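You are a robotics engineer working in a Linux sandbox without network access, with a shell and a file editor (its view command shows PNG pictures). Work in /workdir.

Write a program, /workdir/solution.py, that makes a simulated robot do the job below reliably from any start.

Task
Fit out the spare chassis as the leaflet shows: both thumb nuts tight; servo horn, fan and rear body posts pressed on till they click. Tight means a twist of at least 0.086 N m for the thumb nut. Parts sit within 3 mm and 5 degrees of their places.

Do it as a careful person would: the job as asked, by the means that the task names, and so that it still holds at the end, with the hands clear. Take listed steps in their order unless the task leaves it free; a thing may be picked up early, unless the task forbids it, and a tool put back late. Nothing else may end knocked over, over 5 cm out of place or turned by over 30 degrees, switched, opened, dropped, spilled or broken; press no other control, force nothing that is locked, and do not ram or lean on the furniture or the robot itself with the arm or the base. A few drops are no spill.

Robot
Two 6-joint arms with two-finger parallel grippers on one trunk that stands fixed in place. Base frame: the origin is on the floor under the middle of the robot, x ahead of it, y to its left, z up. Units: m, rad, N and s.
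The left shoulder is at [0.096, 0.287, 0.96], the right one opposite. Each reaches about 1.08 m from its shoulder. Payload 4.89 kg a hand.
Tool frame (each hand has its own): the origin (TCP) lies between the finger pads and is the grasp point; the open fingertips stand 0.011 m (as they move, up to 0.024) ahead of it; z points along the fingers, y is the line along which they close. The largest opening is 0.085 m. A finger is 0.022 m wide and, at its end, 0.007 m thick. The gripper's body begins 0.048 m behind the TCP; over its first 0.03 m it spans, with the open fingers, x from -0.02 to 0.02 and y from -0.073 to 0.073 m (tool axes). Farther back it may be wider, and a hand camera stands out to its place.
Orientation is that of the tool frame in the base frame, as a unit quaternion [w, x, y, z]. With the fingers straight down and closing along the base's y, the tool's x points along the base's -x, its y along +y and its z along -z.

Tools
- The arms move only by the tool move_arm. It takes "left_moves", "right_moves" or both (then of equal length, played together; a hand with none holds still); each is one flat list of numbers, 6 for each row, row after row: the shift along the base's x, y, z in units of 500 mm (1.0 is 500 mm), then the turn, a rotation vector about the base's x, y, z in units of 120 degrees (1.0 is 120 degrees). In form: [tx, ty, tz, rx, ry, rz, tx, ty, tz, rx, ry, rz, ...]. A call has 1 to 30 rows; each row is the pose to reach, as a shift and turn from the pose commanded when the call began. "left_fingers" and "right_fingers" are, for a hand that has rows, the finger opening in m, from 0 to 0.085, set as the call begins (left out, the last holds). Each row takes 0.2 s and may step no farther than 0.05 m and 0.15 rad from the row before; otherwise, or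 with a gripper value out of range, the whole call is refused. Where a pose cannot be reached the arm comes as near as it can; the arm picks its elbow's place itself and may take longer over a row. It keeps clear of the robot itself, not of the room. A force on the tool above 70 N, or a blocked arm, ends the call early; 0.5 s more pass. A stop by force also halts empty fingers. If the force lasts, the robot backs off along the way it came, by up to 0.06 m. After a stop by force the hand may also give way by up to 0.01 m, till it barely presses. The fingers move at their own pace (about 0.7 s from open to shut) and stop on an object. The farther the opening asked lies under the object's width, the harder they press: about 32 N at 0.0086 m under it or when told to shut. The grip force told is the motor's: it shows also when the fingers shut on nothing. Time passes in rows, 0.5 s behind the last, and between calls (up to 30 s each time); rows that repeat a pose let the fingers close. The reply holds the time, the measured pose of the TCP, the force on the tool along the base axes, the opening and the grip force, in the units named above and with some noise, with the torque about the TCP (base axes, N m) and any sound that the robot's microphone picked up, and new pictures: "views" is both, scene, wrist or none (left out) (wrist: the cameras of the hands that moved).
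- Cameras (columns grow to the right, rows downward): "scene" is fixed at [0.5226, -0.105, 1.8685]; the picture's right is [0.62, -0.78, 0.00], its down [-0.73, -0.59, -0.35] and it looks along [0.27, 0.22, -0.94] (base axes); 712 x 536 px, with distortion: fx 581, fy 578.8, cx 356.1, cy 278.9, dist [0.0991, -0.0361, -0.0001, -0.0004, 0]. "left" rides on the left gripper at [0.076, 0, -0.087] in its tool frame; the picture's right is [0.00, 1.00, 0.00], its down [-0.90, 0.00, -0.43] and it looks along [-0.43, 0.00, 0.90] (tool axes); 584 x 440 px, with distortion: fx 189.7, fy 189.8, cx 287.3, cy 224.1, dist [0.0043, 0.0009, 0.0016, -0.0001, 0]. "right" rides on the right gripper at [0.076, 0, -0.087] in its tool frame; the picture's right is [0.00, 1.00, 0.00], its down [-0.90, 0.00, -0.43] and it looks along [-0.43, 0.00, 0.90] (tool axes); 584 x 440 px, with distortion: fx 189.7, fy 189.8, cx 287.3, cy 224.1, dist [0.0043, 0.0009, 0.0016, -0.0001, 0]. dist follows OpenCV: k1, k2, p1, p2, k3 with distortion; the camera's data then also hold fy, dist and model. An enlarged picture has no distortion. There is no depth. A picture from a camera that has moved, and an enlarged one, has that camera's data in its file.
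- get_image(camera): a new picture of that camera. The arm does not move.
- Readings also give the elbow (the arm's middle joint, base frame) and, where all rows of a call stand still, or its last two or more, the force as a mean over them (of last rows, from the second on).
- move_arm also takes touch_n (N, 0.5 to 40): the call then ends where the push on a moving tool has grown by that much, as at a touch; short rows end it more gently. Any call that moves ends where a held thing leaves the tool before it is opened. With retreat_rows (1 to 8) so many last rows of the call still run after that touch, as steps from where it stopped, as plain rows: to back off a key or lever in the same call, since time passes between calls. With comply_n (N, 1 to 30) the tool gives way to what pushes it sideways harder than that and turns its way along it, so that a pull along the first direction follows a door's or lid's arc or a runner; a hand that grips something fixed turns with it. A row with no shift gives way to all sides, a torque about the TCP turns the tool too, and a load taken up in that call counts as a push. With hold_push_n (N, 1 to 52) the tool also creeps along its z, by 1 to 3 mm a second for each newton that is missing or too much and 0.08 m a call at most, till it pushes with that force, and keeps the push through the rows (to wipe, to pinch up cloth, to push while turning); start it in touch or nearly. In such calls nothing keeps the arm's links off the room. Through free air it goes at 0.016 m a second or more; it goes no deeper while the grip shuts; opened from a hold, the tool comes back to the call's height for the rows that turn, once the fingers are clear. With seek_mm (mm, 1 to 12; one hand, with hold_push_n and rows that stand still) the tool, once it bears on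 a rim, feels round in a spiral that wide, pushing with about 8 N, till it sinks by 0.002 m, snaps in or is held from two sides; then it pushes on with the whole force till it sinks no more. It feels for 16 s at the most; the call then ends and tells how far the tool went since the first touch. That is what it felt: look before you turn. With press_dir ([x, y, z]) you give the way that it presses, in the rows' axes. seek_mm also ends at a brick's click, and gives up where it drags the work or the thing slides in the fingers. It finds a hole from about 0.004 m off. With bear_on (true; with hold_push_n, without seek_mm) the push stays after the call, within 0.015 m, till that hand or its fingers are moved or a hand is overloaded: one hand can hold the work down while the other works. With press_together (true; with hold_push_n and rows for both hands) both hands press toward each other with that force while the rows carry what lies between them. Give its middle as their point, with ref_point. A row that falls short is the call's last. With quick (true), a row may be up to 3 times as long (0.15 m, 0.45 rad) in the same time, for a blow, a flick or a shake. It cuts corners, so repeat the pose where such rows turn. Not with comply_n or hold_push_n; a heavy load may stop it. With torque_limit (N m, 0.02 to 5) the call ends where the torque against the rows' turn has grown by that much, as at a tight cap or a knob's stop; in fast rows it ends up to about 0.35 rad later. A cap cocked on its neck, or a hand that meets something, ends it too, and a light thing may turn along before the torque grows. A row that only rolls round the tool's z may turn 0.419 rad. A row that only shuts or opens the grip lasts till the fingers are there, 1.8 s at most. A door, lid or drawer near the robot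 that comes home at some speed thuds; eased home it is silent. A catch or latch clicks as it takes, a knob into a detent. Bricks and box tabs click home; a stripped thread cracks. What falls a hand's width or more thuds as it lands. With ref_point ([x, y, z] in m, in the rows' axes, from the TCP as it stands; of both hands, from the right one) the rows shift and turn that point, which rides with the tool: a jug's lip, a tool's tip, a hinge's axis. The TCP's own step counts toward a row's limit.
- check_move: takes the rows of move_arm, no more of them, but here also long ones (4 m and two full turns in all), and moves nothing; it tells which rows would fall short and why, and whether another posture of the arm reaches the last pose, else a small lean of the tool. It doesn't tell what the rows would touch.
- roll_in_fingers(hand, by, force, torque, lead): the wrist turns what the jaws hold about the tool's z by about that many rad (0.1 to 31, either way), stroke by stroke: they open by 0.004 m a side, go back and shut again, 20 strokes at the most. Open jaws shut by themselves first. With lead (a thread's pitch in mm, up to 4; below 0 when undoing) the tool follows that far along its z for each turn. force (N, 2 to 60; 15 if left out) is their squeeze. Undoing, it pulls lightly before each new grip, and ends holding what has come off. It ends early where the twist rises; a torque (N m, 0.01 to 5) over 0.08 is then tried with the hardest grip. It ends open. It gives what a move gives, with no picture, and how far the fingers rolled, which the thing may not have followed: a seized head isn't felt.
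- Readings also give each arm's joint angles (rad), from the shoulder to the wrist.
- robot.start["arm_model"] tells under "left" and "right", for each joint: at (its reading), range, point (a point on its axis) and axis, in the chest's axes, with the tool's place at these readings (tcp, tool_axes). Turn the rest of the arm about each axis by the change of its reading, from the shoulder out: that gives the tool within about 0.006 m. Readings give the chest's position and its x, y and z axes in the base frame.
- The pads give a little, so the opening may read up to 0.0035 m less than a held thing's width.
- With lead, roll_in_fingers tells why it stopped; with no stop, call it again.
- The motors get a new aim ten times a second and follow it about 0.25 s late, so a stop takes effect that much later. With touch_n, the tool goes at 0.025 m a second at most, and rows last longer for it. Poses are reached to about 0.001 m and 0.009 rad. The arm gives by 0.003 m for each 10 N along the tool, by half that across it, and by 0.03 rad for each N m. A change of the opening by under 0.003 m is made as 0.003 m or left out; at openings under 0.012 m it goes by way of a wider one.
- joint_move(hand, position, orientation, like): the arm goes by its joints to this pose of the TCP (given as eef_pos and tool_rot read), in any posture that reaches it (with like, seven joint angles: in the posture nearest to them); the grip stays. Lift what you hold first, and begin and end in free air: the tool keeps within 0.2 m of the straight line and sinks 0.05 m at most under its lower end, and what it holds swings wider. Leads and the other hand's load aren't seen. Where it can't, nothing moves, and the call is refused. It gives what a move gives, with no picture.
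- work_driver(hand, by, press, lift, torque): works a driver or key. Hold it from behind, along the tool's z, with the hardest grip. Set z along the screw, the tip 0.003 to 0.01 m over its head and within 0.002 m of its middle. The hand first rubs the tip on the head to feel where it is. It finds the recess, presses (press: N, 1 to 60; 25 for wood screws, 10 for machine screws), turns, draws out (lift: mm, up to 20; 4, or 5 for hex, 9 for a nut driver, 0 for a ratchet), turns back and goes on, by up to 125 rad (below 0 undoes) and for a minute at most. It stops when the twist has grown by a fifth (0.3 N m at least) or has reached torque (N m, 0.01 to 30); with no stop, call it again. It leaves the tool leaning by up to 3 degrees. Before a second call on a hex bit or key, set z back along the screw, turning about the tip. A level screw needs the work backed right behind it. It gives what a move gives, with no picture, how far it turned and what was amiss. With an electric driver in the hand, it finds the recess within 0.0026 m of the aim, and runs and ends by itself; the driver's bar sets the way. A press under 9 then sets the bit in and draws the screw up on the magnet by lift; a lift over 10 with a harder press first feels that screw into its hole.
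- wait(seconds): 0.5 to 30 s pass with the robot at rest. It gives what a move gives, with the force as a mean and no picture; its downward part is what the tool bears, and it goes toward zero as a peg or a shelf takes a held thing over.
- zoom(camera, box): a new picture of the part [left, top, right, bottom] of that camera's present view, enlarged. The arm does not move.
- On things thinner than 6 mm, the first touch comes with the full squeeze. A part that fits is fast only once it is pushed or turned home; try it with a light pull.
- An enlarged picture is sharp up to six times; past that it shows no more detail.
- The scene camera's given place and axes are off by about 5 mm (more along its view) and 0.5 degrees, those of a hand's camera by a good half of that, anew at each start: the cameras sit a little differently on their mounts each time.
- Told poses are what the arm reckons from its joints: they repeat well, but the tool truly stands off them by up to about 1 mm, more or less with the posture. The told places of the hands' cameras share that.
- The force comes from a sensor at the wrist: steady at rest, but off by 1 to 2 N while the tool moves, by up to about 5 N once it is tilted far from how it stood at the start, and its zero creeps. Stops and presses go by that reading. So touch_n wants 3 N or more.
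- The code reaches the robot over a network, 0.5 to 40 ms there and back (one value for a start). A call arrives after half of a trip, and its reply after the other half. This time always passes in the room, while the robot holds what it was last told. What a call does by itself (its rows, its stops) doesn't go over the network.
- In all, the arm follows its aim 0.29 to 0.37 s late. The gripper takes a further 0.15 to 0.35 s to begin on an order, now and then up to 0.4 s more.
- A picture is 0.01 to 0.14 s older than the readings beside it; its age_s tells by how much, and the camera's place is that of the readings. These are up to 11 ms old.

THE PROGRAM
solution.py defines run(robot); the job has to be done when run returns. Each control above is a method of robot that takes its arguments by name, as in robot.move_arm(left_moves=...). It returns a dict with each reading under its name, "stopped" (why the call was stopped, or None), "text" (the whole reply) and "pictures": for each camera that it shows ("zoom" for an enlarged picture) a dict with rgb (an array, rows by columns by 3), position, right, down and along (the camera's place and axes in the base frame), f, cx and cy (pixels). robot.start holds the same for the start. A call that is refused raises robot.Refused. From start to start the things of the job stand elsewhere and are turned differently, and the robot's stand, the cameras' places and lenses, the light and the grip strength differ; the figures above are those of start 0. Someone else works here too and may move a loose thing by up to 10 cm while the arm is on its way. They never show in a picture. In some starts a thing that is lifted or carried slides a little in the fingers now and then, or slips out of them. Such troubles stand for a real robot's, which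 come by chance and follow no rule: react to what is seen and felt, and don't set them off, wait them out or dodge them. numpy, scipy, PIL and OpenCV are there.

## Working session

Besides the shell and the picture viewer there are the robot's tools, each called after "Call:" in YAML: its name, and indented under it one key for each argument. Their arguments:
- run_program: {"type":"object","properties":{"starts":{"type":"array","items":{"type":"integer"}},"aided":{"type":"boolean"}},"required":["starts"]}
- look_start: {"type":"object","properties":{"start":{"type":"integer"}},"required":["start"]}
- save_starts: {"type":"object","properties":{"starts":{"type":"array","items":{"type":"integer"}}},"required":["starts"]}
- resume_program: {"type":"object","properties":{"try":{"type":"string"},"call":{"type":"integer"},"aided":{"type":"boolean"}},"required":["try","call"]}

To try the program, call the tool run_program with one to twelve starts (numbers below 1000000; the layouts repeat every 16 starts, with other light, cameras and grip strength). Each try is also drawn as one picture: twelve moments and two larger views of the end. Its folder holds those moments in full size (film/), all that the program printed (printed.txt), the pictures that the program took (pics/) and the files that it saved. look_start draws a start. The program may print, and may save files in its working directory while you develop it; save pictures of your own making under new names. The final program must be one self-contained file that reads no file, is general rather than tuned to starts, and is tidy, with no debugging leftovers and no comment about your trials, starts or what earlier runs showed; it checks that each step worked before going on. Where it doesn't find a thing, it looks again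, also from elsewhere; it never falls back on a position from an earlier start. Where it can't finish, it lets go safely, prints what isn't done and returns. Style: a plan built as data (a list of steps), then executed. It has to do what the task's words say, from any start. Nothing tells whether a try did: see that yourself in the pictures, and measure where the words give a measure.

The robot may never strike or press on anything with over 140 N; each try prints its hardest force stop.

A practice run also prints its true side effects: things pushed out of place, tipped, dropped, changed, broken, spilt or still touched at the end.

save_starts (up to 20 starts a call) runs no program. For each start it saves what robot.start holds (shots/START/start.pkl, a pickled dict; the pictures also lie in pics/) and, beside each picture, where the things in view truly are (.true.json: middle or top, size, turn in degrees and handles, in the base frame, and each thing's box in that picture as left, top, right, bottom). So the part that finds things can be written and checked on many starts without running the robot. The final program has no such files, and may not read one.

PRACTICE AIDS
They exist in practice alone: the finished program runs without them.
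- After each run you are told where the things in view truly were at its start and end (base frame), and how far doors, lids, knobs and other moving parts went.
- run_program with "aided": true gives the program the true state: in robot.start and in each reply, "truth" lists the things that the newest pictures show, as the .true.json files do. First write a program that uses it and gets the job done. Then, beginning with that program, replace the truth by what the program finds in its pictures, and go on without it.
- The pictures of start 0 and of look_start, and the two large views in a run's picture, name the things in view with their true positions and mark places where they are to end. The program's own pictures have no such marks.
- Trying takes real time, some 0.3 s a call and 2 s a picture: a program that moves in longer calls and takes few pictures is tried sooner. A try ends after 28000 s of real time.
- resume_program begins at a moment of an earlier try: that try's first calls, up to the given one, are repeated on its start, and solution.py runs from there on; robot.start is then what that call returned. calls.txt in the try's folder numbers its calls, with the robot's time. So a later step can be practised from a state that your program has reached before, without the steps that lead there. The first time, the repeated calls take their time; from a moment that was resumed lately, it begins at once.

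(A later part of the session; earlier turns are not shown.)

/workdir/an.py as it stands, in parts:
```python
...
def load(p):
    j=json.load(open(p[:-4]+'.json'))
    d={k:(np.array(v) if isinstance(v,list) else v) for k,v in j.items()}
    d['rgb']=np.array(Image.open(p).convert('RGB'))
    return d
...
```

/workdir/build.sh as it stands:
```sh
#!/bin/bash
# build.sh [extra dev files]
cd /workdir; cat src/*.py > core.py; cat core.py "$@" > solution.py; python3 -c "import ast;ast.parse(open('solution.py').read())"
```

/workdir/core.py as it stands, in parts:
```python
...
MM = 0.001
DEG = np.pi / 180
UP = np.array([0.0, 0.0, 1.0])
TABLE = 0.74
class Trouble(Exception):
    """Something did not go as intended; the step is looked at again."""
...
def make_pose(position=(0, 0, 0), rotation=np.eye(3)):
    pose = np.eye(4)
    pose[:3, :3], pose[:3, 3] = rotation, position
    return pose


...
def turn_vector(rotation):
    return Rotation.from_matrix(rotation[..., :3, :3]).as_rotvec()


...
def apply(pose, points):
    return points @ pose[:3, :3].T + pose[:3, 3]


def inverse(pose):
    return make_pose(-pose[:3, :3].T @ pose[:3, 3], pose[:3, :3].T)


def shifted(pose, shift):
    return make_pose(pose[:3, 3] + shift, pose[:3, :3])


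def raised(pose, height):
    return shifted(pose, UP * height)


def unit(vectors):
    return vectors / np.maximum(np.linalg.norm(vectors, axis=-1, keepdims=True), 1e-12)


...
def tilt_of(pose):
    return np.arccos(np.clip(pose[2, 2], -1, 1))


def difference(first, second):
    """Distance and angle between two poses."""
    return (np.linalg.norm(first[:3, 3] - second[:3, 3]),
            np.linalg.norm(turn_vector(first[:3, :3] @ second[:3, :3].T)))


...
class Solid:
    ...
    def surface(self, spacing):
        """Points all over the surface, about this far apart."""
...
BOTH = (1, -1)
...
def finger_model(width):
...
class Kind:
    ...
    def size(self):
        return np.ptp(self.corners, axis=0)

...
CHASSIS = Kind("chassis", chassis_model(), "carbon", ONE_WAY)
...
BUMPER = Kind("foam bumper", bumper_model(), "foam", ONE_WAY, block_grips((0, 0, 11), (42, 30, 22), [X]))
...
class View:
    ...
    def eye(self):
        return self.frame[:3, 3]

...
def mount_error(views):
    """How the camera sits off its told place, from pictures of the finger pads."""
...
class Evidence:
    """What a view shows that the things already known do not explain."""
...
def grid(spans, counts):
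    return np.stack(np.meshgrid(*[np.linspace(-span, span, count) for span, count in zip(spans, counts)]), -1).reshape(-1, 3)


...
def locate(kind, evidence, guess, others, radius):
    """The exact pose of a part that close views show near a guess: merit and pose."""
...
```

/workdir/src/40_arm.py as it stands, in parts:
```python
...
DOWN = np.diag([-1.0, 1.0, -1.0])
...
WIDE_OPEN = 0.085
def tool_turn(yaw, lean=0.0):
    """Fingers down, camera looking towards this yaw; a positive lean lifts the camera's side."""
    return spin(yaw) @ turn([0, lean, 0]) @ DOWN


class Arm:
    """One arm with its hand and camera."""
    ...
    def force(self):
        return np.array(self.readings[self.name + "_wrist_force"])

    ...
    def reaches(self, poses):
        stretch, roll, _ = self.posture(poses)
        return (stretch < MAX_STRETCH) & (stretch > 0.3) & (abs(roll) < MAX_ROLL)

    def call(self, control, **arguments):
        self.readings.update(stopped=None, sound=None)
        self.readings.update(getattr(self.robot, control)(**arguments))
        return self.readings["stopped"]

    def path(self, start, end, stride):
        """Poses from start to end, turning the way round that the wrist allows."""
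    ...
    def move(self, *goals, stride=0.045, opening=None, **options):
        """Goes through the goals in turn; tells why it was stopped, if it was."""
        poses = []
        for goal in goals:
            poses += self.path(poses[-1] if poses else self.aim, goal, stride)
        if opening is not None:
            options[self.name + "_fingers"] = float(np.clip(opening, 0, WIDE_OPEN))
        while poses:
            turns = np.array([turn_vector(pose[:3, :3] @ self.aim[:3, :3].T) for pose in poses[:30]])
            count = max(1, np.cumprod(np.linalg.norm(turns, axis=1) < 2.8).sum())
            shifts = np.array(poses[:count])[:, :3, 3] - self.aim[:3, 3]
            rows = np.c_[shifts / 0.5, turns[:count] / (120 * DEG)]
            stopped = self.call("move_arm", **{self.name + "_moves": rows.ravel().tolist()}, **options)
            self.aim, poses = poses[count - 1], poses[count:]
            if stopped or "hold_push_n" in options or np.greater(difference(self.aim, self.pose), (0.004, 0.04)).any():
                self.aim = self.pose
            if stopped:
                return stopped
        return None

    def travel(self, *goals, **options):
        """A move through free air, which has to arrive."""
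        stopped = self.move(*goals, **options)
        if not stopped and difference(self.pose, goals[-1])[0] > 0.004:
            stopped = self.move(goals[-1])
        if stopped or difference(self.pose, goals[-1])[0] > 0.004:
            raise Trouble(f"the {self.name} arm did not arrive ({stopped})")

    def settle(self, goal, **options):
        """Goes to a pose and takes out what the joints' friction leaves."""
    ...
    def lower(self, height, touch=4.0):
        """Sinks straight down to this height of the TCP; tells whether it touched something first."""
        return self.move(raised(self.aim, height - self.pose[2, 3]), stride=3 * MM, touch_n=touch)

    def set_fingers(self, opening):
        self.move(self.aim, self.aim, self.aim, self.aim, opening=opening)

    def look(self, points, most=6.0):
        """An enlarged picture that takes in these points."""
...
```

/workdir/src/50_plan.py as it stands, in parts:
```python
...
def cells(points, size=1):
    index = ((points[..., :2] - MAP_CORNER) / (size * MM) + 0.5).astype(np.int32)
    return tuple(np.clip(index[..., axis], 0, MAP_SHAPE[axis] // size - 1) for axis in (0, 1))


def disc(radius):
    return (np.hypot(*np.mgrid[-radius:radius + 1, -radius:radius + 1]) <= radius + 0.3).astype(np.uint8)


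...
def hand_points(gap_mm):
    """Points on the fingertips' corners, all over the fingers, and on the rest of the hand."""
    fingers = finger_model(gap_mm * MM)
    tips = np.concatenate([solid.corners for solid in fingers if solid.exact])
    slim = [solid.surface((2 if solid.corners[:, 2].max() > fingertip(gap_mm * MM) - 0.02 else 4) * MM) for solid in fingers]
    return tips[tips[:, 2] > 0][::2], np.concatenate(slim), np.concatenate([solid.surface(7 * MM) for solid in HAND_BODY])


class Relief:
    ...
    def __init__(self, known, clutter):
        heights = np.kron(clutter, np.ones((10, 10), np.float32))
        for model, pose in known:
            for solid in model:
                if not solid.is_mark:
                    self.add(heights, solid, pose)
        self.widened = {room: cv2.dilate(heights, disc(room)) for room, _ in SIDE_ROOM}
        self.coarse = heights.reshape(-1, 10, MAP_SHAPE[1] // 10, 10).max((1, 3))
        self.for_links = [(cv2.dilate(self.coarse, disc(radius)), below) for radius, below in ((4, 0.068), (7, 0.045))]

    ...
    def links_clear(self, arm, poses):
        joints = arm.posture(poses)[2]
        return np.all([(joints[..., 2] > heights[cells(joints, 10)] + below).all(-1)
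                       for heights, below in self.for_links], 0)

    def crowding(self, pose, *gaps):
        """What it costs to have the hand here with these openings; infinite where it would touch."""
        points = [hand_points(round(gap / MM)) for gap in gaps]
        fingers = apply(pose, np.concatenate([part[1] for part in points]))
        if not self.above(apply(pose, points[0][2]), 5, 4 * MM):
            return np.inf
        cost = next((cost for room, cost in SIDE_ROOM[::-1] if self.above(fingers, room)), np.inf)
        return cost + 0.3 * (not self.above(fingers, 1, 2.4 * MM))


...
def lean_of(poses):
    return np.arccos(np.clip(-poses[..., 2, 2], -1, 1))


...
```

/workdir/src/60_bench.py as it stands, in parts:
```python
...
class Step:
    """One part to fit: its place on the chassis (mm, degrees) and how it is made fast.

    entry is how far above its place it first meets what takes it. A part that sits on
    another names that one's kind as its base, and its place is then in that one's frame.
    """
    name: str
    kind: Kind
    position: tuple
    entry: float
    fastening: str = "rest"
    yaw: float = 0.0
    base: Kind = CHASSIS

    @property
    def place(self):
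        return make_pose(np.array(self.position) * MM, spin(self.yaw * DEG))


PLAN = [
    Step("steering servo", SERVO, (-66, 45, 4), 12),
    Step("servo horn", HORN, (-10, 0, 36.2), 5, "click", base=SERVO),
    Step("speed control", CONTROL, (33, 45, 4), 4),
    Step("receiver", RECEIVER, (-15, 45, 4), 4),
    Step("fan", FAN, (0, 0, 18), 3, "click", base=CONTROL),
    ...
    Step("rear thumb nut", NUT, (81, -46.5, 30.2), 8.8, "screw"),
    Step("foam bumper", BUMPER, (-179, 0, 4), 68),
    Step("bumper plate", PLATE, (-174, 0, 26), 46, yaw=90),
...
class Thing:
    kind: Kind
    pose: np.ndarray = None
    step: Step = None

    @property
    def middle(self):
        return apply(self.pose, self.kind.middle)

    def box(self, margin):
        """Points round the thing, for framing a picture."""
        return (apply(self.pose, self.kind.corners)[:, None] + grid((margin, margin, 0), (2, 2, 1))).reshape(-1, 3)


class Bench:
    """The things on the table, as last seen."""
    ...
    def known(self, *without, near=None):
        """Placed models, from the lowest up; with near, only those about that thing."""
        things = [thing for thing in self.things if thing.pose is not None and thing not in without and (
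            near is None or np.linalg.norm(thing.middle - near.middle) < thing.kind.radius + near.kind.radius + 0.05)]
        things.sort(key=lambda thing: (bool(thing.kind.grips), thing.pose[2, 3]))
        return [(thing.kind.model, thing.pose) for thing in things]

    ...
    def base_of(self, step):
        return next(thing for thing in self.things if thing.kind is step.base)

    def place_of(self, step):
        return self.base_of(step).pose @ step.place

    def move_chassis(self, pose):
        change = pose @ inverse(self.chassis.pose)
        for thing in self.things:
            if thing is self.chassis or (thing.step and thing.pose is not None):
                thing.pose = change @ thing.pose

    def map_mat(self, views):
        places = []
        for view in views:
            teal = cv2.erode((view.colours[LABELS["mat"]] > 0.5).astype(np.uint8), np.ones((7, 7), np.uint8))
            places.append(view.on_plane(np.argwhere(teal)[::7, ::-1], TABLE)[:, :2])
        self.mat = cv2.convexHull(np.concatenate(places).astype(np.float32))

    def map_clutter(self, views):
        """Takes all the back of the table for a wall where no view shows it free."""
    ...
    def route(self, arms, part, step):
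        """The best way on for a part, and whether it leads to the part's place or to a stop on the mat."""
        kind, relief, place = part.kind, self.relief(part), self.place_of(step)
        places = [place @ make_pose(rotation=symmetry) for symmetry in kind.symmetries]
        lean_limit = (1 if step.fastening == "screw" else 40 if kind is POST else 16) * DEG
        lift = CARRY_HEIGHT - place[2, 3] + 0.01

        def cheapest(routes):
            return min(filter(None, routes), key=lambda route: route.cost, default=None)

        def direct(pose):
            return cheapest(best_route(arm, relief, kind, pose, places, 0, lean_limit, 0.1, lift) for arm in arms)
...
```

View /workdir/v/leaf.png

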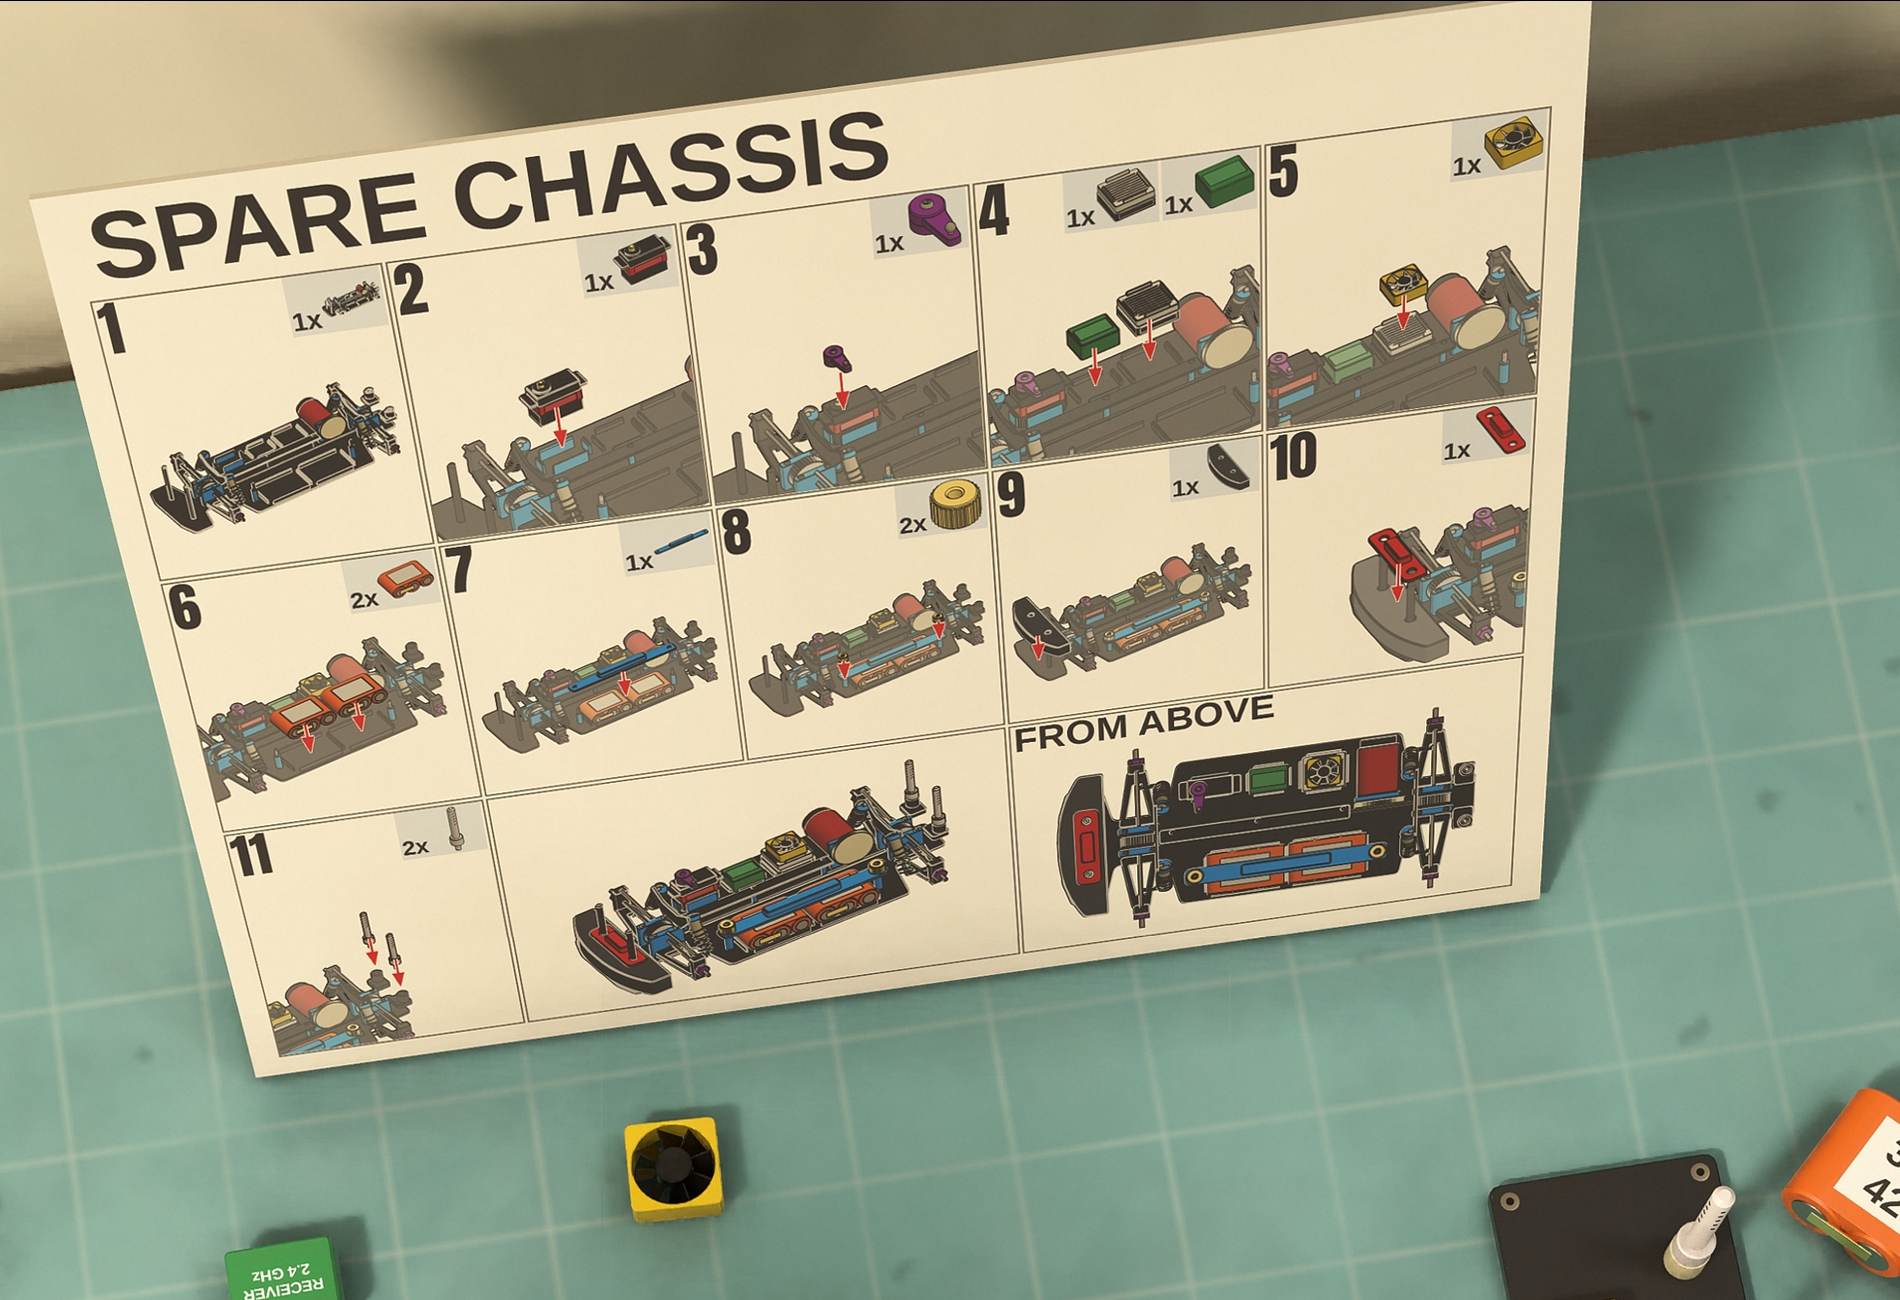

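```bash
cd /workdir && df -h . | tail -1 && python3 - <<'E'
import re
p='src/50_plan.py';s=open(p).read()
s=s.replace('''        self.for_links = [''','''        self.for_travel = cv2.dilate(self.coarse, disc(1))
        self.for_links = [''')
s=s.replace('''    def crowding(self, pose, *gaps):''','''    def free(self, arm, poses, points):
        """At which poses the arm may travel, given points on its hand and load."""
        carried = points @ poses[:, :3, :3].swapaxes(1, 2) + poses[:, None, :3, 3]
        return ((carried[..., 2] > self.for_travel[cells(carried, 10)] + 0.012).all(1)
                & self.links_clear(arm, poses) & arm.reaches(poses))

    def crowding(self, pose, *gaps):''')
s+='''

def thinned(points):
    return points[np.unique((points / (8 * MM)).round(), axis=0, return_index=True)[1]]


def way_to(arm, relief, goal, points):
    """Poses to pass on a free way to a goal: straight up, across, and straight down."""
    ends = []
    for pose in (arm.aim, goal):
        column = np.array([raised(pose, height) for height in np.arange(0, 0.2, 0.01)])
        usable = max(1, np.cumprod(arm.reaches(column)).sum())
        free = np.flatnonzero(relief.free(arm, column, points)[:usable])
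        ends.append(column[free[0] if len(free) else usable - 1])
    for pull in (0, 0.06, 0.14, 0.24):
        for level in TABLE + np.array([0, 0.125, 0.15, 0.18, 0.22, 0.3]):
            over = [shifted(end, unit((arm.base - end[:3, 3]) * [1, 1, 0]) * pull + UP * max(0.0, level - end[2, 3]))
                    for end in ends]
            stops = [ends[0], *over, ends[1]]
            poses = np.array([pose for start, end in zip(stops, stops[1:]) for pose in arm.path(start, end, 0.012)])
            away = np.min([np.linalg.norm(poses[:, :3, 3] - end[:3, 3], axis=1) for end in ends], 0) > 0.006
            if not away.any() or relief.free(arm, poses[away], points).all():
                return stops + [goal]
    raise Trouble(f"the {arm.name} arm has no free way")


def viewpoints(arm, relief, point, baseline):
    """Two poses of the hand, side by side, that look at a point from near by; or None."""
    heading = np.arctan2(*(point - arm.base)[1::-1])
    hand = thinned(np.concatenate(hand_points(85)[1:]))
    for lean in np.array([0, -12, -24, -36, -48]) * DEG:
        for distance in (0.10, 0.13, 0.17):
            for yaw in heading + np.array([0, 30, -30]) * DEG:
                rotation = tool_turn(yaw, lean)
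                pair = np.array([make_pose(point - rotation @ (0.005, 0, distance) + s * 0.045 * baseline, rotation)
                                 for s in BOTH])
                if relief.free(arm, pair, hand).all():
                    return pair
    return None
'''
open(p,'w').write(s)
p='src/40_arm.py';s=open(p).read()
s=s.replace('''        for goal in goals:
            poses += self.path(poses[-1] if poses else self.aim, goal, stride)
''','''        for goal in goals:
            poses += self.path(poses[-1] if poses else self.aim, goal, stride)
''')
s=s.replace('''        """A move through free air, which has to arrive."""
''','''        """A move through free air, which has to arrive."""
        goals = [goal for goal, after in zip(goals, goals[1:]) if sum(difference(goal, after)) > 1e-4] + [goals[-1]]
''')
open(p,'w').write(s)
p='src/60_bench.py';s=open(p).read()
s=s.replace('''    base: Kind = CHASSIS

''','''    base: Kind = CHASSIS
    slide: float = 0.0

''')
s=s.replace('''entry is how far above its place it first meets what takes it. A part''','''entry is how far above its place it first meets what takes it, and slide how far it is left
    to slide down its pins where the fingers have no room. A part''')
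s=s.replace('Step("foam bumper", BUMPER, (-179, 0, 4), 68)','Step("foam bumper", BUMPER, (-179, 0, 4), 68, slide=9)')
s=s.replace("places = [place @ make_pose(rotation=symmetry) for","places = [place @ make_pose(UP * step.slide * MM, symmetry) for")
open(p,'w').write(s)
E
cat > src/70_job.py <<'E'


# ---------------------------------------------------------------------------- doing the job

PARKING = {"right": make_pose((0.55, -0.5, 1.1), DOWN), "left": make_pose((0.55, 0.6, 1.1), DOWN)}
SURVEY = (("right", -0.22), ("left", 0.15), ("left", 0.52))
SQUEEZE = 9 * MM


class Job:
    """The arms, what they know of the bench, and the moves that every step is made of."""

    def __init__(self, robot):
        self.readings = dict(robot.start)
        self.arms = {name: Arm(robot, name, self.readings) for name in PARKING}
        self.bench = Bench()
        self.active = None

    # ------------------------------------------------------------------------ getting about

    def go(self, arm, goal, opening=None, load=None):
        """Takes a hand to a pose by a free way, with the other arm parked."""
        if self.active not in (None, arm):
            self.park(self.active)
        self.active = arm
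        gaps = {round(gap / MM) for gap in (arm.width, opening) if gap is not None}
        points = [part for gap in gaps for part in hand_points(gap)[1:]]
        if load:
            points += [apply(load.held, solid.surface(7 * MM)) for solid in load.kind.model if not solid.is_mark]
        way = way_to(arm, self.bench.relief(load), goal, thinned(np.concatenate(points)))
        if opening is not None and way[0][2, 3] > arm.aim[2, 3] + MM:
            arm.travel(way[0])
        arm.travel(*way, opening=opening)

    def park(self, arm):
        self.active = arm
        self.go(arm, PARKING[arm.name])
        self.active = None

    # ------------------------------------------------------------------------ looking

    def calibrate(self, arm):
        """Finds how the hand's camera sits, from its own finger pads."""
        views = []
        for opening in (0.06, 0.025):
            arm.set_fingers(opening)
            pads = np.concatenate([solid.corners for solid in finger_model(opening) if solid.exact])
            views.append(arm.look(apply(arm.pose, np.r_[pads + 8 * MM, pads - [8 * MM, 8 * MM, 0]])))
        error, share = mount_error(views)
        if share < 0.7:
            raise Trouble(f"the {arm.name} camera does not show its fingers")
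        arm.mount_error = error

    def overview(self):
        """Pictures of the whole table."""
        views = []
        for name, y in SURVEY:
            arm, pose = self.arms[name], make_pose((0.816, y, 1.073), DOWN)
            self.go(arm, pose, WIDE_OPEN)
            if np.array_equal(arm.mount_error, np.eye(4)):
                self.calibrate(arm)
                arm.set_fingers(WIDE_OPEN)
            views.append(arm.look(grid((0.27, 0.3, 0), (2, 2, 1)) + [0.84, y, TABLE]))
        return views

    def survey(self):
        """Finds every thing on the table."""
        bench, views = self.bench, self.overview()
        bench.map_mat(views)
        for thing in bench.things:
            self.search(thing, views, False)
        bench.map_clutter(views)

    def search(self, thing, views, tumbled):
        largest = 0.07 if thing.kind.grips else 1 if thing.kind is CHASSIS else 0.12
        evidence = [Evidence(view, self.bench.known(thing), largest) for view in views]
        quality, pose = search(thing.kind, evidence, self.bench.on_table, tumbled)
        if quality > 0.08:
            thing.pose = pose
        return quality

    def inspect(self, part):
        """Looks at a loose part from near by; tells whether it is there."""
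        relief = self.bench.relief()
        longest = part.pose[:3, part.kind.size[:2].argmax()]
        baseline = unit(np.cross(UP, longest)) if abs(longest[2]) < 0.9 else np.array([0.0, 1.0, 0.0])
        arms = sorted(self.arms.values(), key=lambda arm: np.linalg.norm(arm.base - part.middle) - 0.1 * (arm is self.active))
        for arm in arms:
            pair = viewpoints(arm, relief, part.middle, baseline)
            if pair is None:
                continue
            evidence = []
            for pose in sorted(pair, key=lambda pose: difference(pose, arm.aim)[0]):
                self.go(arm, pose, WIDE_OPEN)
                evidence.append(Evidence(arm.look(part.box(0.02)), self.bench.known(part)))
            merit, pose = locate(part.kind, evidence, part.pose, self.bench.known(part, near=part), 0.012)
            if merit > 0.65:
                part.pose = pose
                return True
            return False
        return False

    def find(self, part):
        """Makes sure where a loose part is, searching for it if need be."""
        if part.pose is not None and self.inspect(part):
            return
        views = self.overview()
        for tumbled in (False, True):
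            part.pose = None
            self.search(part, views, tumbled)
            if part.pose is not None and self.inspect(part):
                return
        part.pose = None
        raise Trouble(f"the {part.kind.name} was not found")

    def sight(self, view, thing, *without):
        """A thing in a view, with what may hide it there."""
        others = self.bench.known(thing, *without, near=thing) + [(finger_model(view.width), view.hand)]
        return view, thing.kind.model, others

    def fit_chassis(self, view):
        chassis = self.bench.chassis
        pose, share = fit_edges([self.sight(view, chassis)], chassis.pose, (3, 3, 1, 0.2, 0.2, 2), 3 * MM)
        self.bench.move_chassis(pose)
        return share

    def fit_held(self, view, part):
        """Finds how the part sits in the fingers."""
        part.pose = view.hand @ part.held
        pose, share = fit_edges([self.sight(view, part)], part.pose, (1.5, 0.3, 0.7, 1, 3, 1), axes=view.hand[:3, :3])
        part.pose, part.held = pose, inverse(view.hand) @ pose
        return share

    # ------------------------------------------------------------------------ handling

    def pick(self, part, route):
        arm = route.arm
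        part.pose = route.source
        hand = part.pose @ route.grasp
        back = unit(UP - hand[:3, 1] * hand[2, 1])
        self.go(arm, shifted(hand, back * 0.05), route.opening)
        view = arm.look(part.box(0.01))
        pose, share = fit_edges([self.sight(view, part)], part.pose, (2, 2, 0.2, 0.3, 0.3, 2))
        if share < 0.45:
            raise Trouble(f"the {part.kind.name} is no longer where it was")
        part.pose, hand = pose, pose @ route.grasp
        arm.settle(shifted(hand, back * 0.03))
        arm.move(shifted(arm.aim, -back * (arm.pose[2, 3] - hand[2, 3]) / back[2]), stride=4 * MM, touch_n=4)
        if arm.pose[2, 3] > hand[2, 3] + 1.5 * MM:
            raise Trouble(f"the fingers met something on the way to the {part.kind.name}")
        part.held = inverse(arm.pose) @ part.pose
        part.held[1, 3] = inverse(route.grasp)[1, 3]
        arm.set_fingers(route.width - SQUEEZE)
        if not route.width - 5 * MM < arm.width < route.width + 2 * MM:
            raise Trouble(f"the fingers did not close on the {part.kind.name}")
        if arm.move(raised(arm.aim, 0.015), stride=5 * MM):
            raise Trouble(f"the {part.kind.name} did not come up")

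    def let_go(self, arm, part, opening):
        part.pose, part.held = arm.pose @ part.held, None
        arm.set_fingers(opening)
        arm.travel(raised(arm.aim, 0.03), stride=0.015)

    def set_down(self, part, route):
        """Leaves a part on the mat, to take it again another way."""
        arm = route.arm
        self.go(arm, raised(route.target @ inverse(part.held), 0.03), load=part)
        self.fit_held(arm.look(apply(arm.pose @ part.held, part.kind.corners), 3), part)
        hand = route.target @ inverse(part.held)
        arm.travel(raised(hand, 0.015))
        arm.lower(hand[2, 3] - 3 * MM, 3)
        self.let_go(arm, part, route.release)

    def line_up(self, part, route, step):
        """Brings a held part right over its place; gives its turn about the upright there."""
        arm, bench = route.arm, self.bench
        turned = make_pose(rotation=bench.place_of(step)[:3, :3].T @ route.target[:3, :3])

        def hand_at(height):
            return raised(bench.place_of(step) @ turned, height * MM) @ inverse(part.held)

        self.go(arm, hand_at(step.entry + 22), load=part)
        for _ in range(4):
            part.pose = arm.pose @ part.held
            around = grid((0.06, 0.06, 0), (2, 2, 1)) + bench.place_of(step)[:3, 3]
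            view = arm.look(np.r_[part.box(0.004), around])
            shares = self.fit_held(view, part), self.fit_chassis(view)
            if step.base is not CHASSIS:
                base = bench.base_of(step)
                base.pose = fit_edges([self.sight(view, base)], base.pose, (1, 1, 0.2, 0.2, 0.2, 1.5))[0]
            goal = hand_at(step.entry + 8)
            miss = np.hypot(*(goal - arm.pose)[:2, 3])
            if arm.settle(goal):
                raise Trouble(f"the {step.name} met something over its place")
            if miss < 1.5 * MM and difference(view.hand, goal)[0] < 0.006:
                return turned
        raise Trouble(f"the {step.name} could not be lined up")

    def height_left(self, arm, part, step):
        return (arm.pose @ part.held)[2, 3] - self.bench.place_of(step)[2, 3]

    def rest(self, arm, part, step):
        arm.lower(arm.pose[2, 3] - self.height_left(arm, part, step) + (step.slide or -2) * MM)

    def click(self, arm, part, step):
        arm.lower(arm.pose[2, 3] - self.height_left(arm, part, step) - 2 * MM)
        for push in (10, 20, 30):
            arm.move(*[arm.aim] * 5, hold_push_n=push, press_dir=[0, 0, -1])

    def screw(self, arm, part, step):
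        arm.lower(arm.pose[2, 3] - self.height_left(arm, part, step) - 2 * MM)
        for _ in range(3):
            arm.call("roll_in_fingers", hand=arm.name, by=31, lead=0.7, torque=0.12)
            arm.aim = arm.pose

    def fit(self, step):
        loose = [thing for thing in self.bench.things if thing.kind is step.kind and not thing.step]
        part = min(loose, key=lambda thing: thing.pose is None)
        for _ in range(4):
            self.find(part)
            route, final = self.bench.route(list(self.arms.values()), part, step)
            if not route:
                raise Trouble(f"there is no way to take the {step.name}")
            self.pick(part, route)
            if final:
                break
            self.set_down(part, route)
        self.line_up(part, route, step)
        getattr(self, step.fastening)(route.arm, part, step)
        self.let_go(route.arm, part, route.release)
        part.step = step


def run(robot):
    job = Job(robot)
    job.survey()
    for step in PLAN:
        job.fit(step)
    job.park(job.active)
E
python3 - <<'E'
p='/workdir/src/60_bench.py';s=open(p).read()
s=s.replace('''    step: Step = None

''','''    step: Step = None
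    held: np.ndarray = None

''')
open(p,'w').write(s)
E
cat > dev.py <<'E'


# ======== development harness
import pickle, time, traceback, functools, os, io
np.set_printoptions(precision=2, suppress=True, linewidth=200)
_D = dict(n=0, views=0, t0=time.time(), log=None, truth=None)
def LOG(*a):
    if _D['log'] is None: _D['log'] = open('log.txt', 'w')
    print(*a, file=_D['log'], flush=True)
def _pp(p): return '%s T%.1f y%.1f' % ((p[:3, 3] * 1000).round(1), tilt_of(p) / DEG, np.arctan2(p[1, 0], p[0, 0]) / DEG)
_call = Arm.call
def _call2(self, control, **a):
    r = _call(self, control, **a); _D['n'] += 1; R = self.readings
    if control != 'zoom':
        o = {k: (len(v) // 6 if k.endswith('moves') else np.round(v, 4).tolist() if not isinstance(v, str) else v) for k, v in a.items()}
        if control != 'wait' or r or R.get('sound'):
            LOG('  #%d %.0fs %s %s -> %s L%.0f F%s M%s w%.1f g%.0f' % (_D['n'], R['t'], control[:4], o, (self.pose[:3, 3] * 1000).round(1), lean_of(self.pose) / DEG,
                self.force.round(1), np.round(R[self.name + '_moment'], 3).tolist(), self.width * 1000, R[self.name + '_grasp_force']), r or '', R.get('sound') or '',
                ' | '.join(l for l in R['text'].split('\n') if not l.startswith(('t:', 'left_', 'right_', 'chest'))))
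    return r
Arm.call = _call2
_look = Arm.look
def _look2(self, *a, **k):
    v = _look(self, *a, **k); v.index = _D['views']; _D['views'] += 1
    d = dict(v.__dict__); d['rgb'] = cv2.imencode('.png', v.rgb)[1]; d['truth'] = self.readings.get('truth'); d['call'] = _D['n']
    d['things'] = [(t.kind.name, t.pose, t.held, t.step and t.step.name) for t in _D['job'].bench.things]
    os.makedirs('views', exist_ok=True); pickle.dump(d, open('views/%03d.pkl' % v.index, 'wb'))
    LOG('  view %d zoom %.1f' % (v.index, v.focal / 190))
    return v
Arm.look = _look2
def _show(x):
    if isinstance(x, Thing): return x.kind.name
    if isinstance(x, Step): return x.name
    if isinstance(x, Arm): return x.name
    if isinstance(x, Kind): return x.name
    if isinstance(x, View): return 'v%d' % x.index
    if isinstance(x, Route): return '%s c%.1f lean %.0f/%.0f w%.0f/%.0f/%.0f' % (x.arm.name, x.cost, lean_of(x.source @ x.grasp) / DEG, lean_of(x.target @ x.grasp) / DEG, x.width / MM, x.opening / MM, x.release / MM)
    if isinstance(x, np.ndarray) and x.shape == (4, 4): return _pp(x)
    if isinstance(x, (float, np.floating)): return '%.3g' % x
    if isinstance(x, (bool, np.bool_, int, str)) or x is None: return str(x)
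    if isinstance(x, tuple): return ' '.join(map(_show, x))
    return ''
def _trace(f, before=False):
    @functools.wraps(f)
    def g(*a, **k):
        if before: LOG('>', f.__name__, *map(_show, a))
        t = time.process_time()
        try: r = f(*a, **k)
        except Trouble as e:
            LOG('!', f.__name__, e); raise
        if not before or r is not None: LOG('=', f.__name__, *map(_show, a), '->', _show(r), '[%.0fs]' % (time.process_time() - t) if time.process_time() - t > 2 else '')
        return r
    return g
for _n in [n for n in vars(Job) if callable(getattr(Job, n)) and n not in ('__init__', 'go', 'sight', 'height_left', 'search', 'fit_held', 'fit_chassis')]:
    setattr(Job, _n, _trace(getattr(Job, _n), True))
Bench.route = _trace(Bench.route); locate = _trace(locate); search = _trace(search); mount_error = _trace(mount_error)
_fe = fit_edges
def fit_edges(sights, pose, *a, **k):
    p, s = _fe(sights, pose, *a, **k)
    import sys
    who = sys._getframe(1).f_code.co_name
    if who not in ('<listcomp>', 'refine', 'mount_error'):
        ax = k.get('axes', np.eye(3))
        name = next((t.kind.name for t in _D['job'].bench.things if t.kind.model is sights[0][1]), '?')
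        LOG('  fit %s %s share %.2f d%s r%s -> %s' % (who, name, s, ((p - pose)[:3, 3] @ ax * 1000).round(2), (turn_vector(p[:3, :3] @ pose[:3, :3].T) @ ax / DEG).round(2), _pp(p)))
    return p, s
def _save(job, tag):
    st = dict(n=_D['n'], views=_D['views'], active=job.active and job.active.name, mat=job.bench.mat, clutter=job.bench.clutter,
              things=[{k: (v.name if k == 'step' and v else v) for k, v in vars(t).items() if k != 'kind'} for t in job.bench.things],
              arms={n: {k: v for k, v in vars(a).items() if k not in ('robot', 'readings')} for n, a in job.arms.items()},
              readings={k: v for k, v in job.readings.items() if k != 'pictures'})
    os.makedirs('states', exist_ok=True); pickle.dump(st, open('states/%s.pkl' % tag, 'wb')); LOG('STATE', tag, 'call', _D['n'])
def _load(robot, path):
    st = pickle.load(open(path, 'rb')); job = Job.__new__(Job); job.readings = dict(st['readings']); job.bench = Bench(); job.arms = {}
    for n, d in st['arms'].items():
        a = job.arms[n] = Arm.__new__(Arm); a.__dict__.update(d); a.robot, a.readings = robot, job.readings
    job.active = job.arms.get(st['active']); job.bench.mat, job.bench.clutter = st['mat'], st['clutter']
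    for t, d in zip(job.bench.things, st['things']):
        t.__dict__.update(d); t.step = next((s for s in PLAN if s.name == d['step']), None)
    _D.update(n=st['n'], views=st['views']); return job
RESUME, UNTIL = None, 99
def run(robot):
    try:
        if RESUME:
            job = _D['job'] = _load(robot, '/workdir/runs/%s/states/%d.pkl' % RESUME)
        else:
            job = _D['job'] = Job(robot); job.survey()
        for i, step in enumerate(PLAN):
            if (RESUME[1] if RESUME else 0) <= i < UNTIL:
                _save(job, i); job.fit(step)
        _save(job, min(UNTIL, 14))
        job.park(job.active)
    except Exception:
        LOG(traceback.format_exc()); print(traceback.format_exc()[-600:])
    print('real %.0f cpu %.0f robot %.0f calls %d' % (time.time() - _D['t0'], time.process_time(), job.readings['t'], _D['n']))
E
echo "UNTIL=5" > o.py; ./build.sh dev.py o.py
```

```text
/dev/vda        252G  2.0G   80G   3% /
```

Call:
run_program:
  starts: [0]
  aided: true

```text
start 0: the program ran to its end; ended at 332 s after 200 calls; force stops 0; side effects: none; picture: runs/012_start0/film.png
truly, at the start (base frame, m): spare chassis middle [0.712, 0.206, 0.776], turned -76.0 degrees; saddle pack middle [0.904, -0.254, 0.751], turned 92.0 degrees; saddle pack middle [0.834, -0.181, 0.751], turned 89.0 degrees; battery strap middle [0.767, -0.035, 0.762], turned -1.0 degrees; steering servo middle [0.819, 0.563, 0.76], turned -142.0 degrees; radio receiver middle [0.899, 0.199, 0.748], turned -107.0 degrees; speed control middle [0.984, 0.419, 0.75], turned 82.0 degrees; foam bumper middle [1.033, 0.528, 0.751], turned -138.0 degrees; bumper plate middle [0.711, 0.556, 0.746], turned -98.0 degrees; thumb nut middle [0.754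, -0.07, 0.76], turned -90.0 degrees; body post middle [0.842, -0.07, 0.779], turned -90.0 degrees; thumb nut middle [0.798, -0.07, 0.76], turned -90.0 degrees; body post middle [0.886, -0.07, 0.779], turned -90.0 degrees; servo horn middle [0.745, 0.46, 0.761], turned -90.0 degrees; cooling fan middle [0.896, -0.137, 0.746], turned 62.0 degrees
truly, at the end (base frame, m): spare chassis middle [0.712, 0.206, 0.776], turned -76.0 degrees; saddle pack middle [0.904, -0.254, 0.751], turned 92.0 degrees; saddle pack middle [0.834, -0.181, 0.751], turned 89.0 degrees; battery strap middle [0.767, -0.035, 0.762], turned -1.0 degrees; steering servo middle [0.744, 0.265, 0.763], turned -76.0 degrees; radio receiver middle [0.756, 0.215, 0.751], turned 104.0 degrees; speed control middle [0.768, 0.169, 0.753], turned -76.0 degrees; foam bumper middle [1.033, 0.528, 0.751], turned -138.0 degrees; bumper plate middle [0.711, 0.556, 0.746], turned -98.0 degrees; thumb nut middle [0.754, -0.07, 0.76], turned -90.0 degrees; body post middle [0.842, -0.07, 0.779], turned -90.0 degrees; thumb nut middle [0.798, -0.07, 0.76], turned -90.0 degrees; body post middle [0.886, -0.07, 0.779], turned -90.0 degrees; servo horn middle [0.733, 0.272, 0.785], turned -75.0 degrees; cooling fan middle [0.768, 0.169, 0.767], turned 104.0 degrees
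real 471 cpu 90 robot 332 calls 200
```

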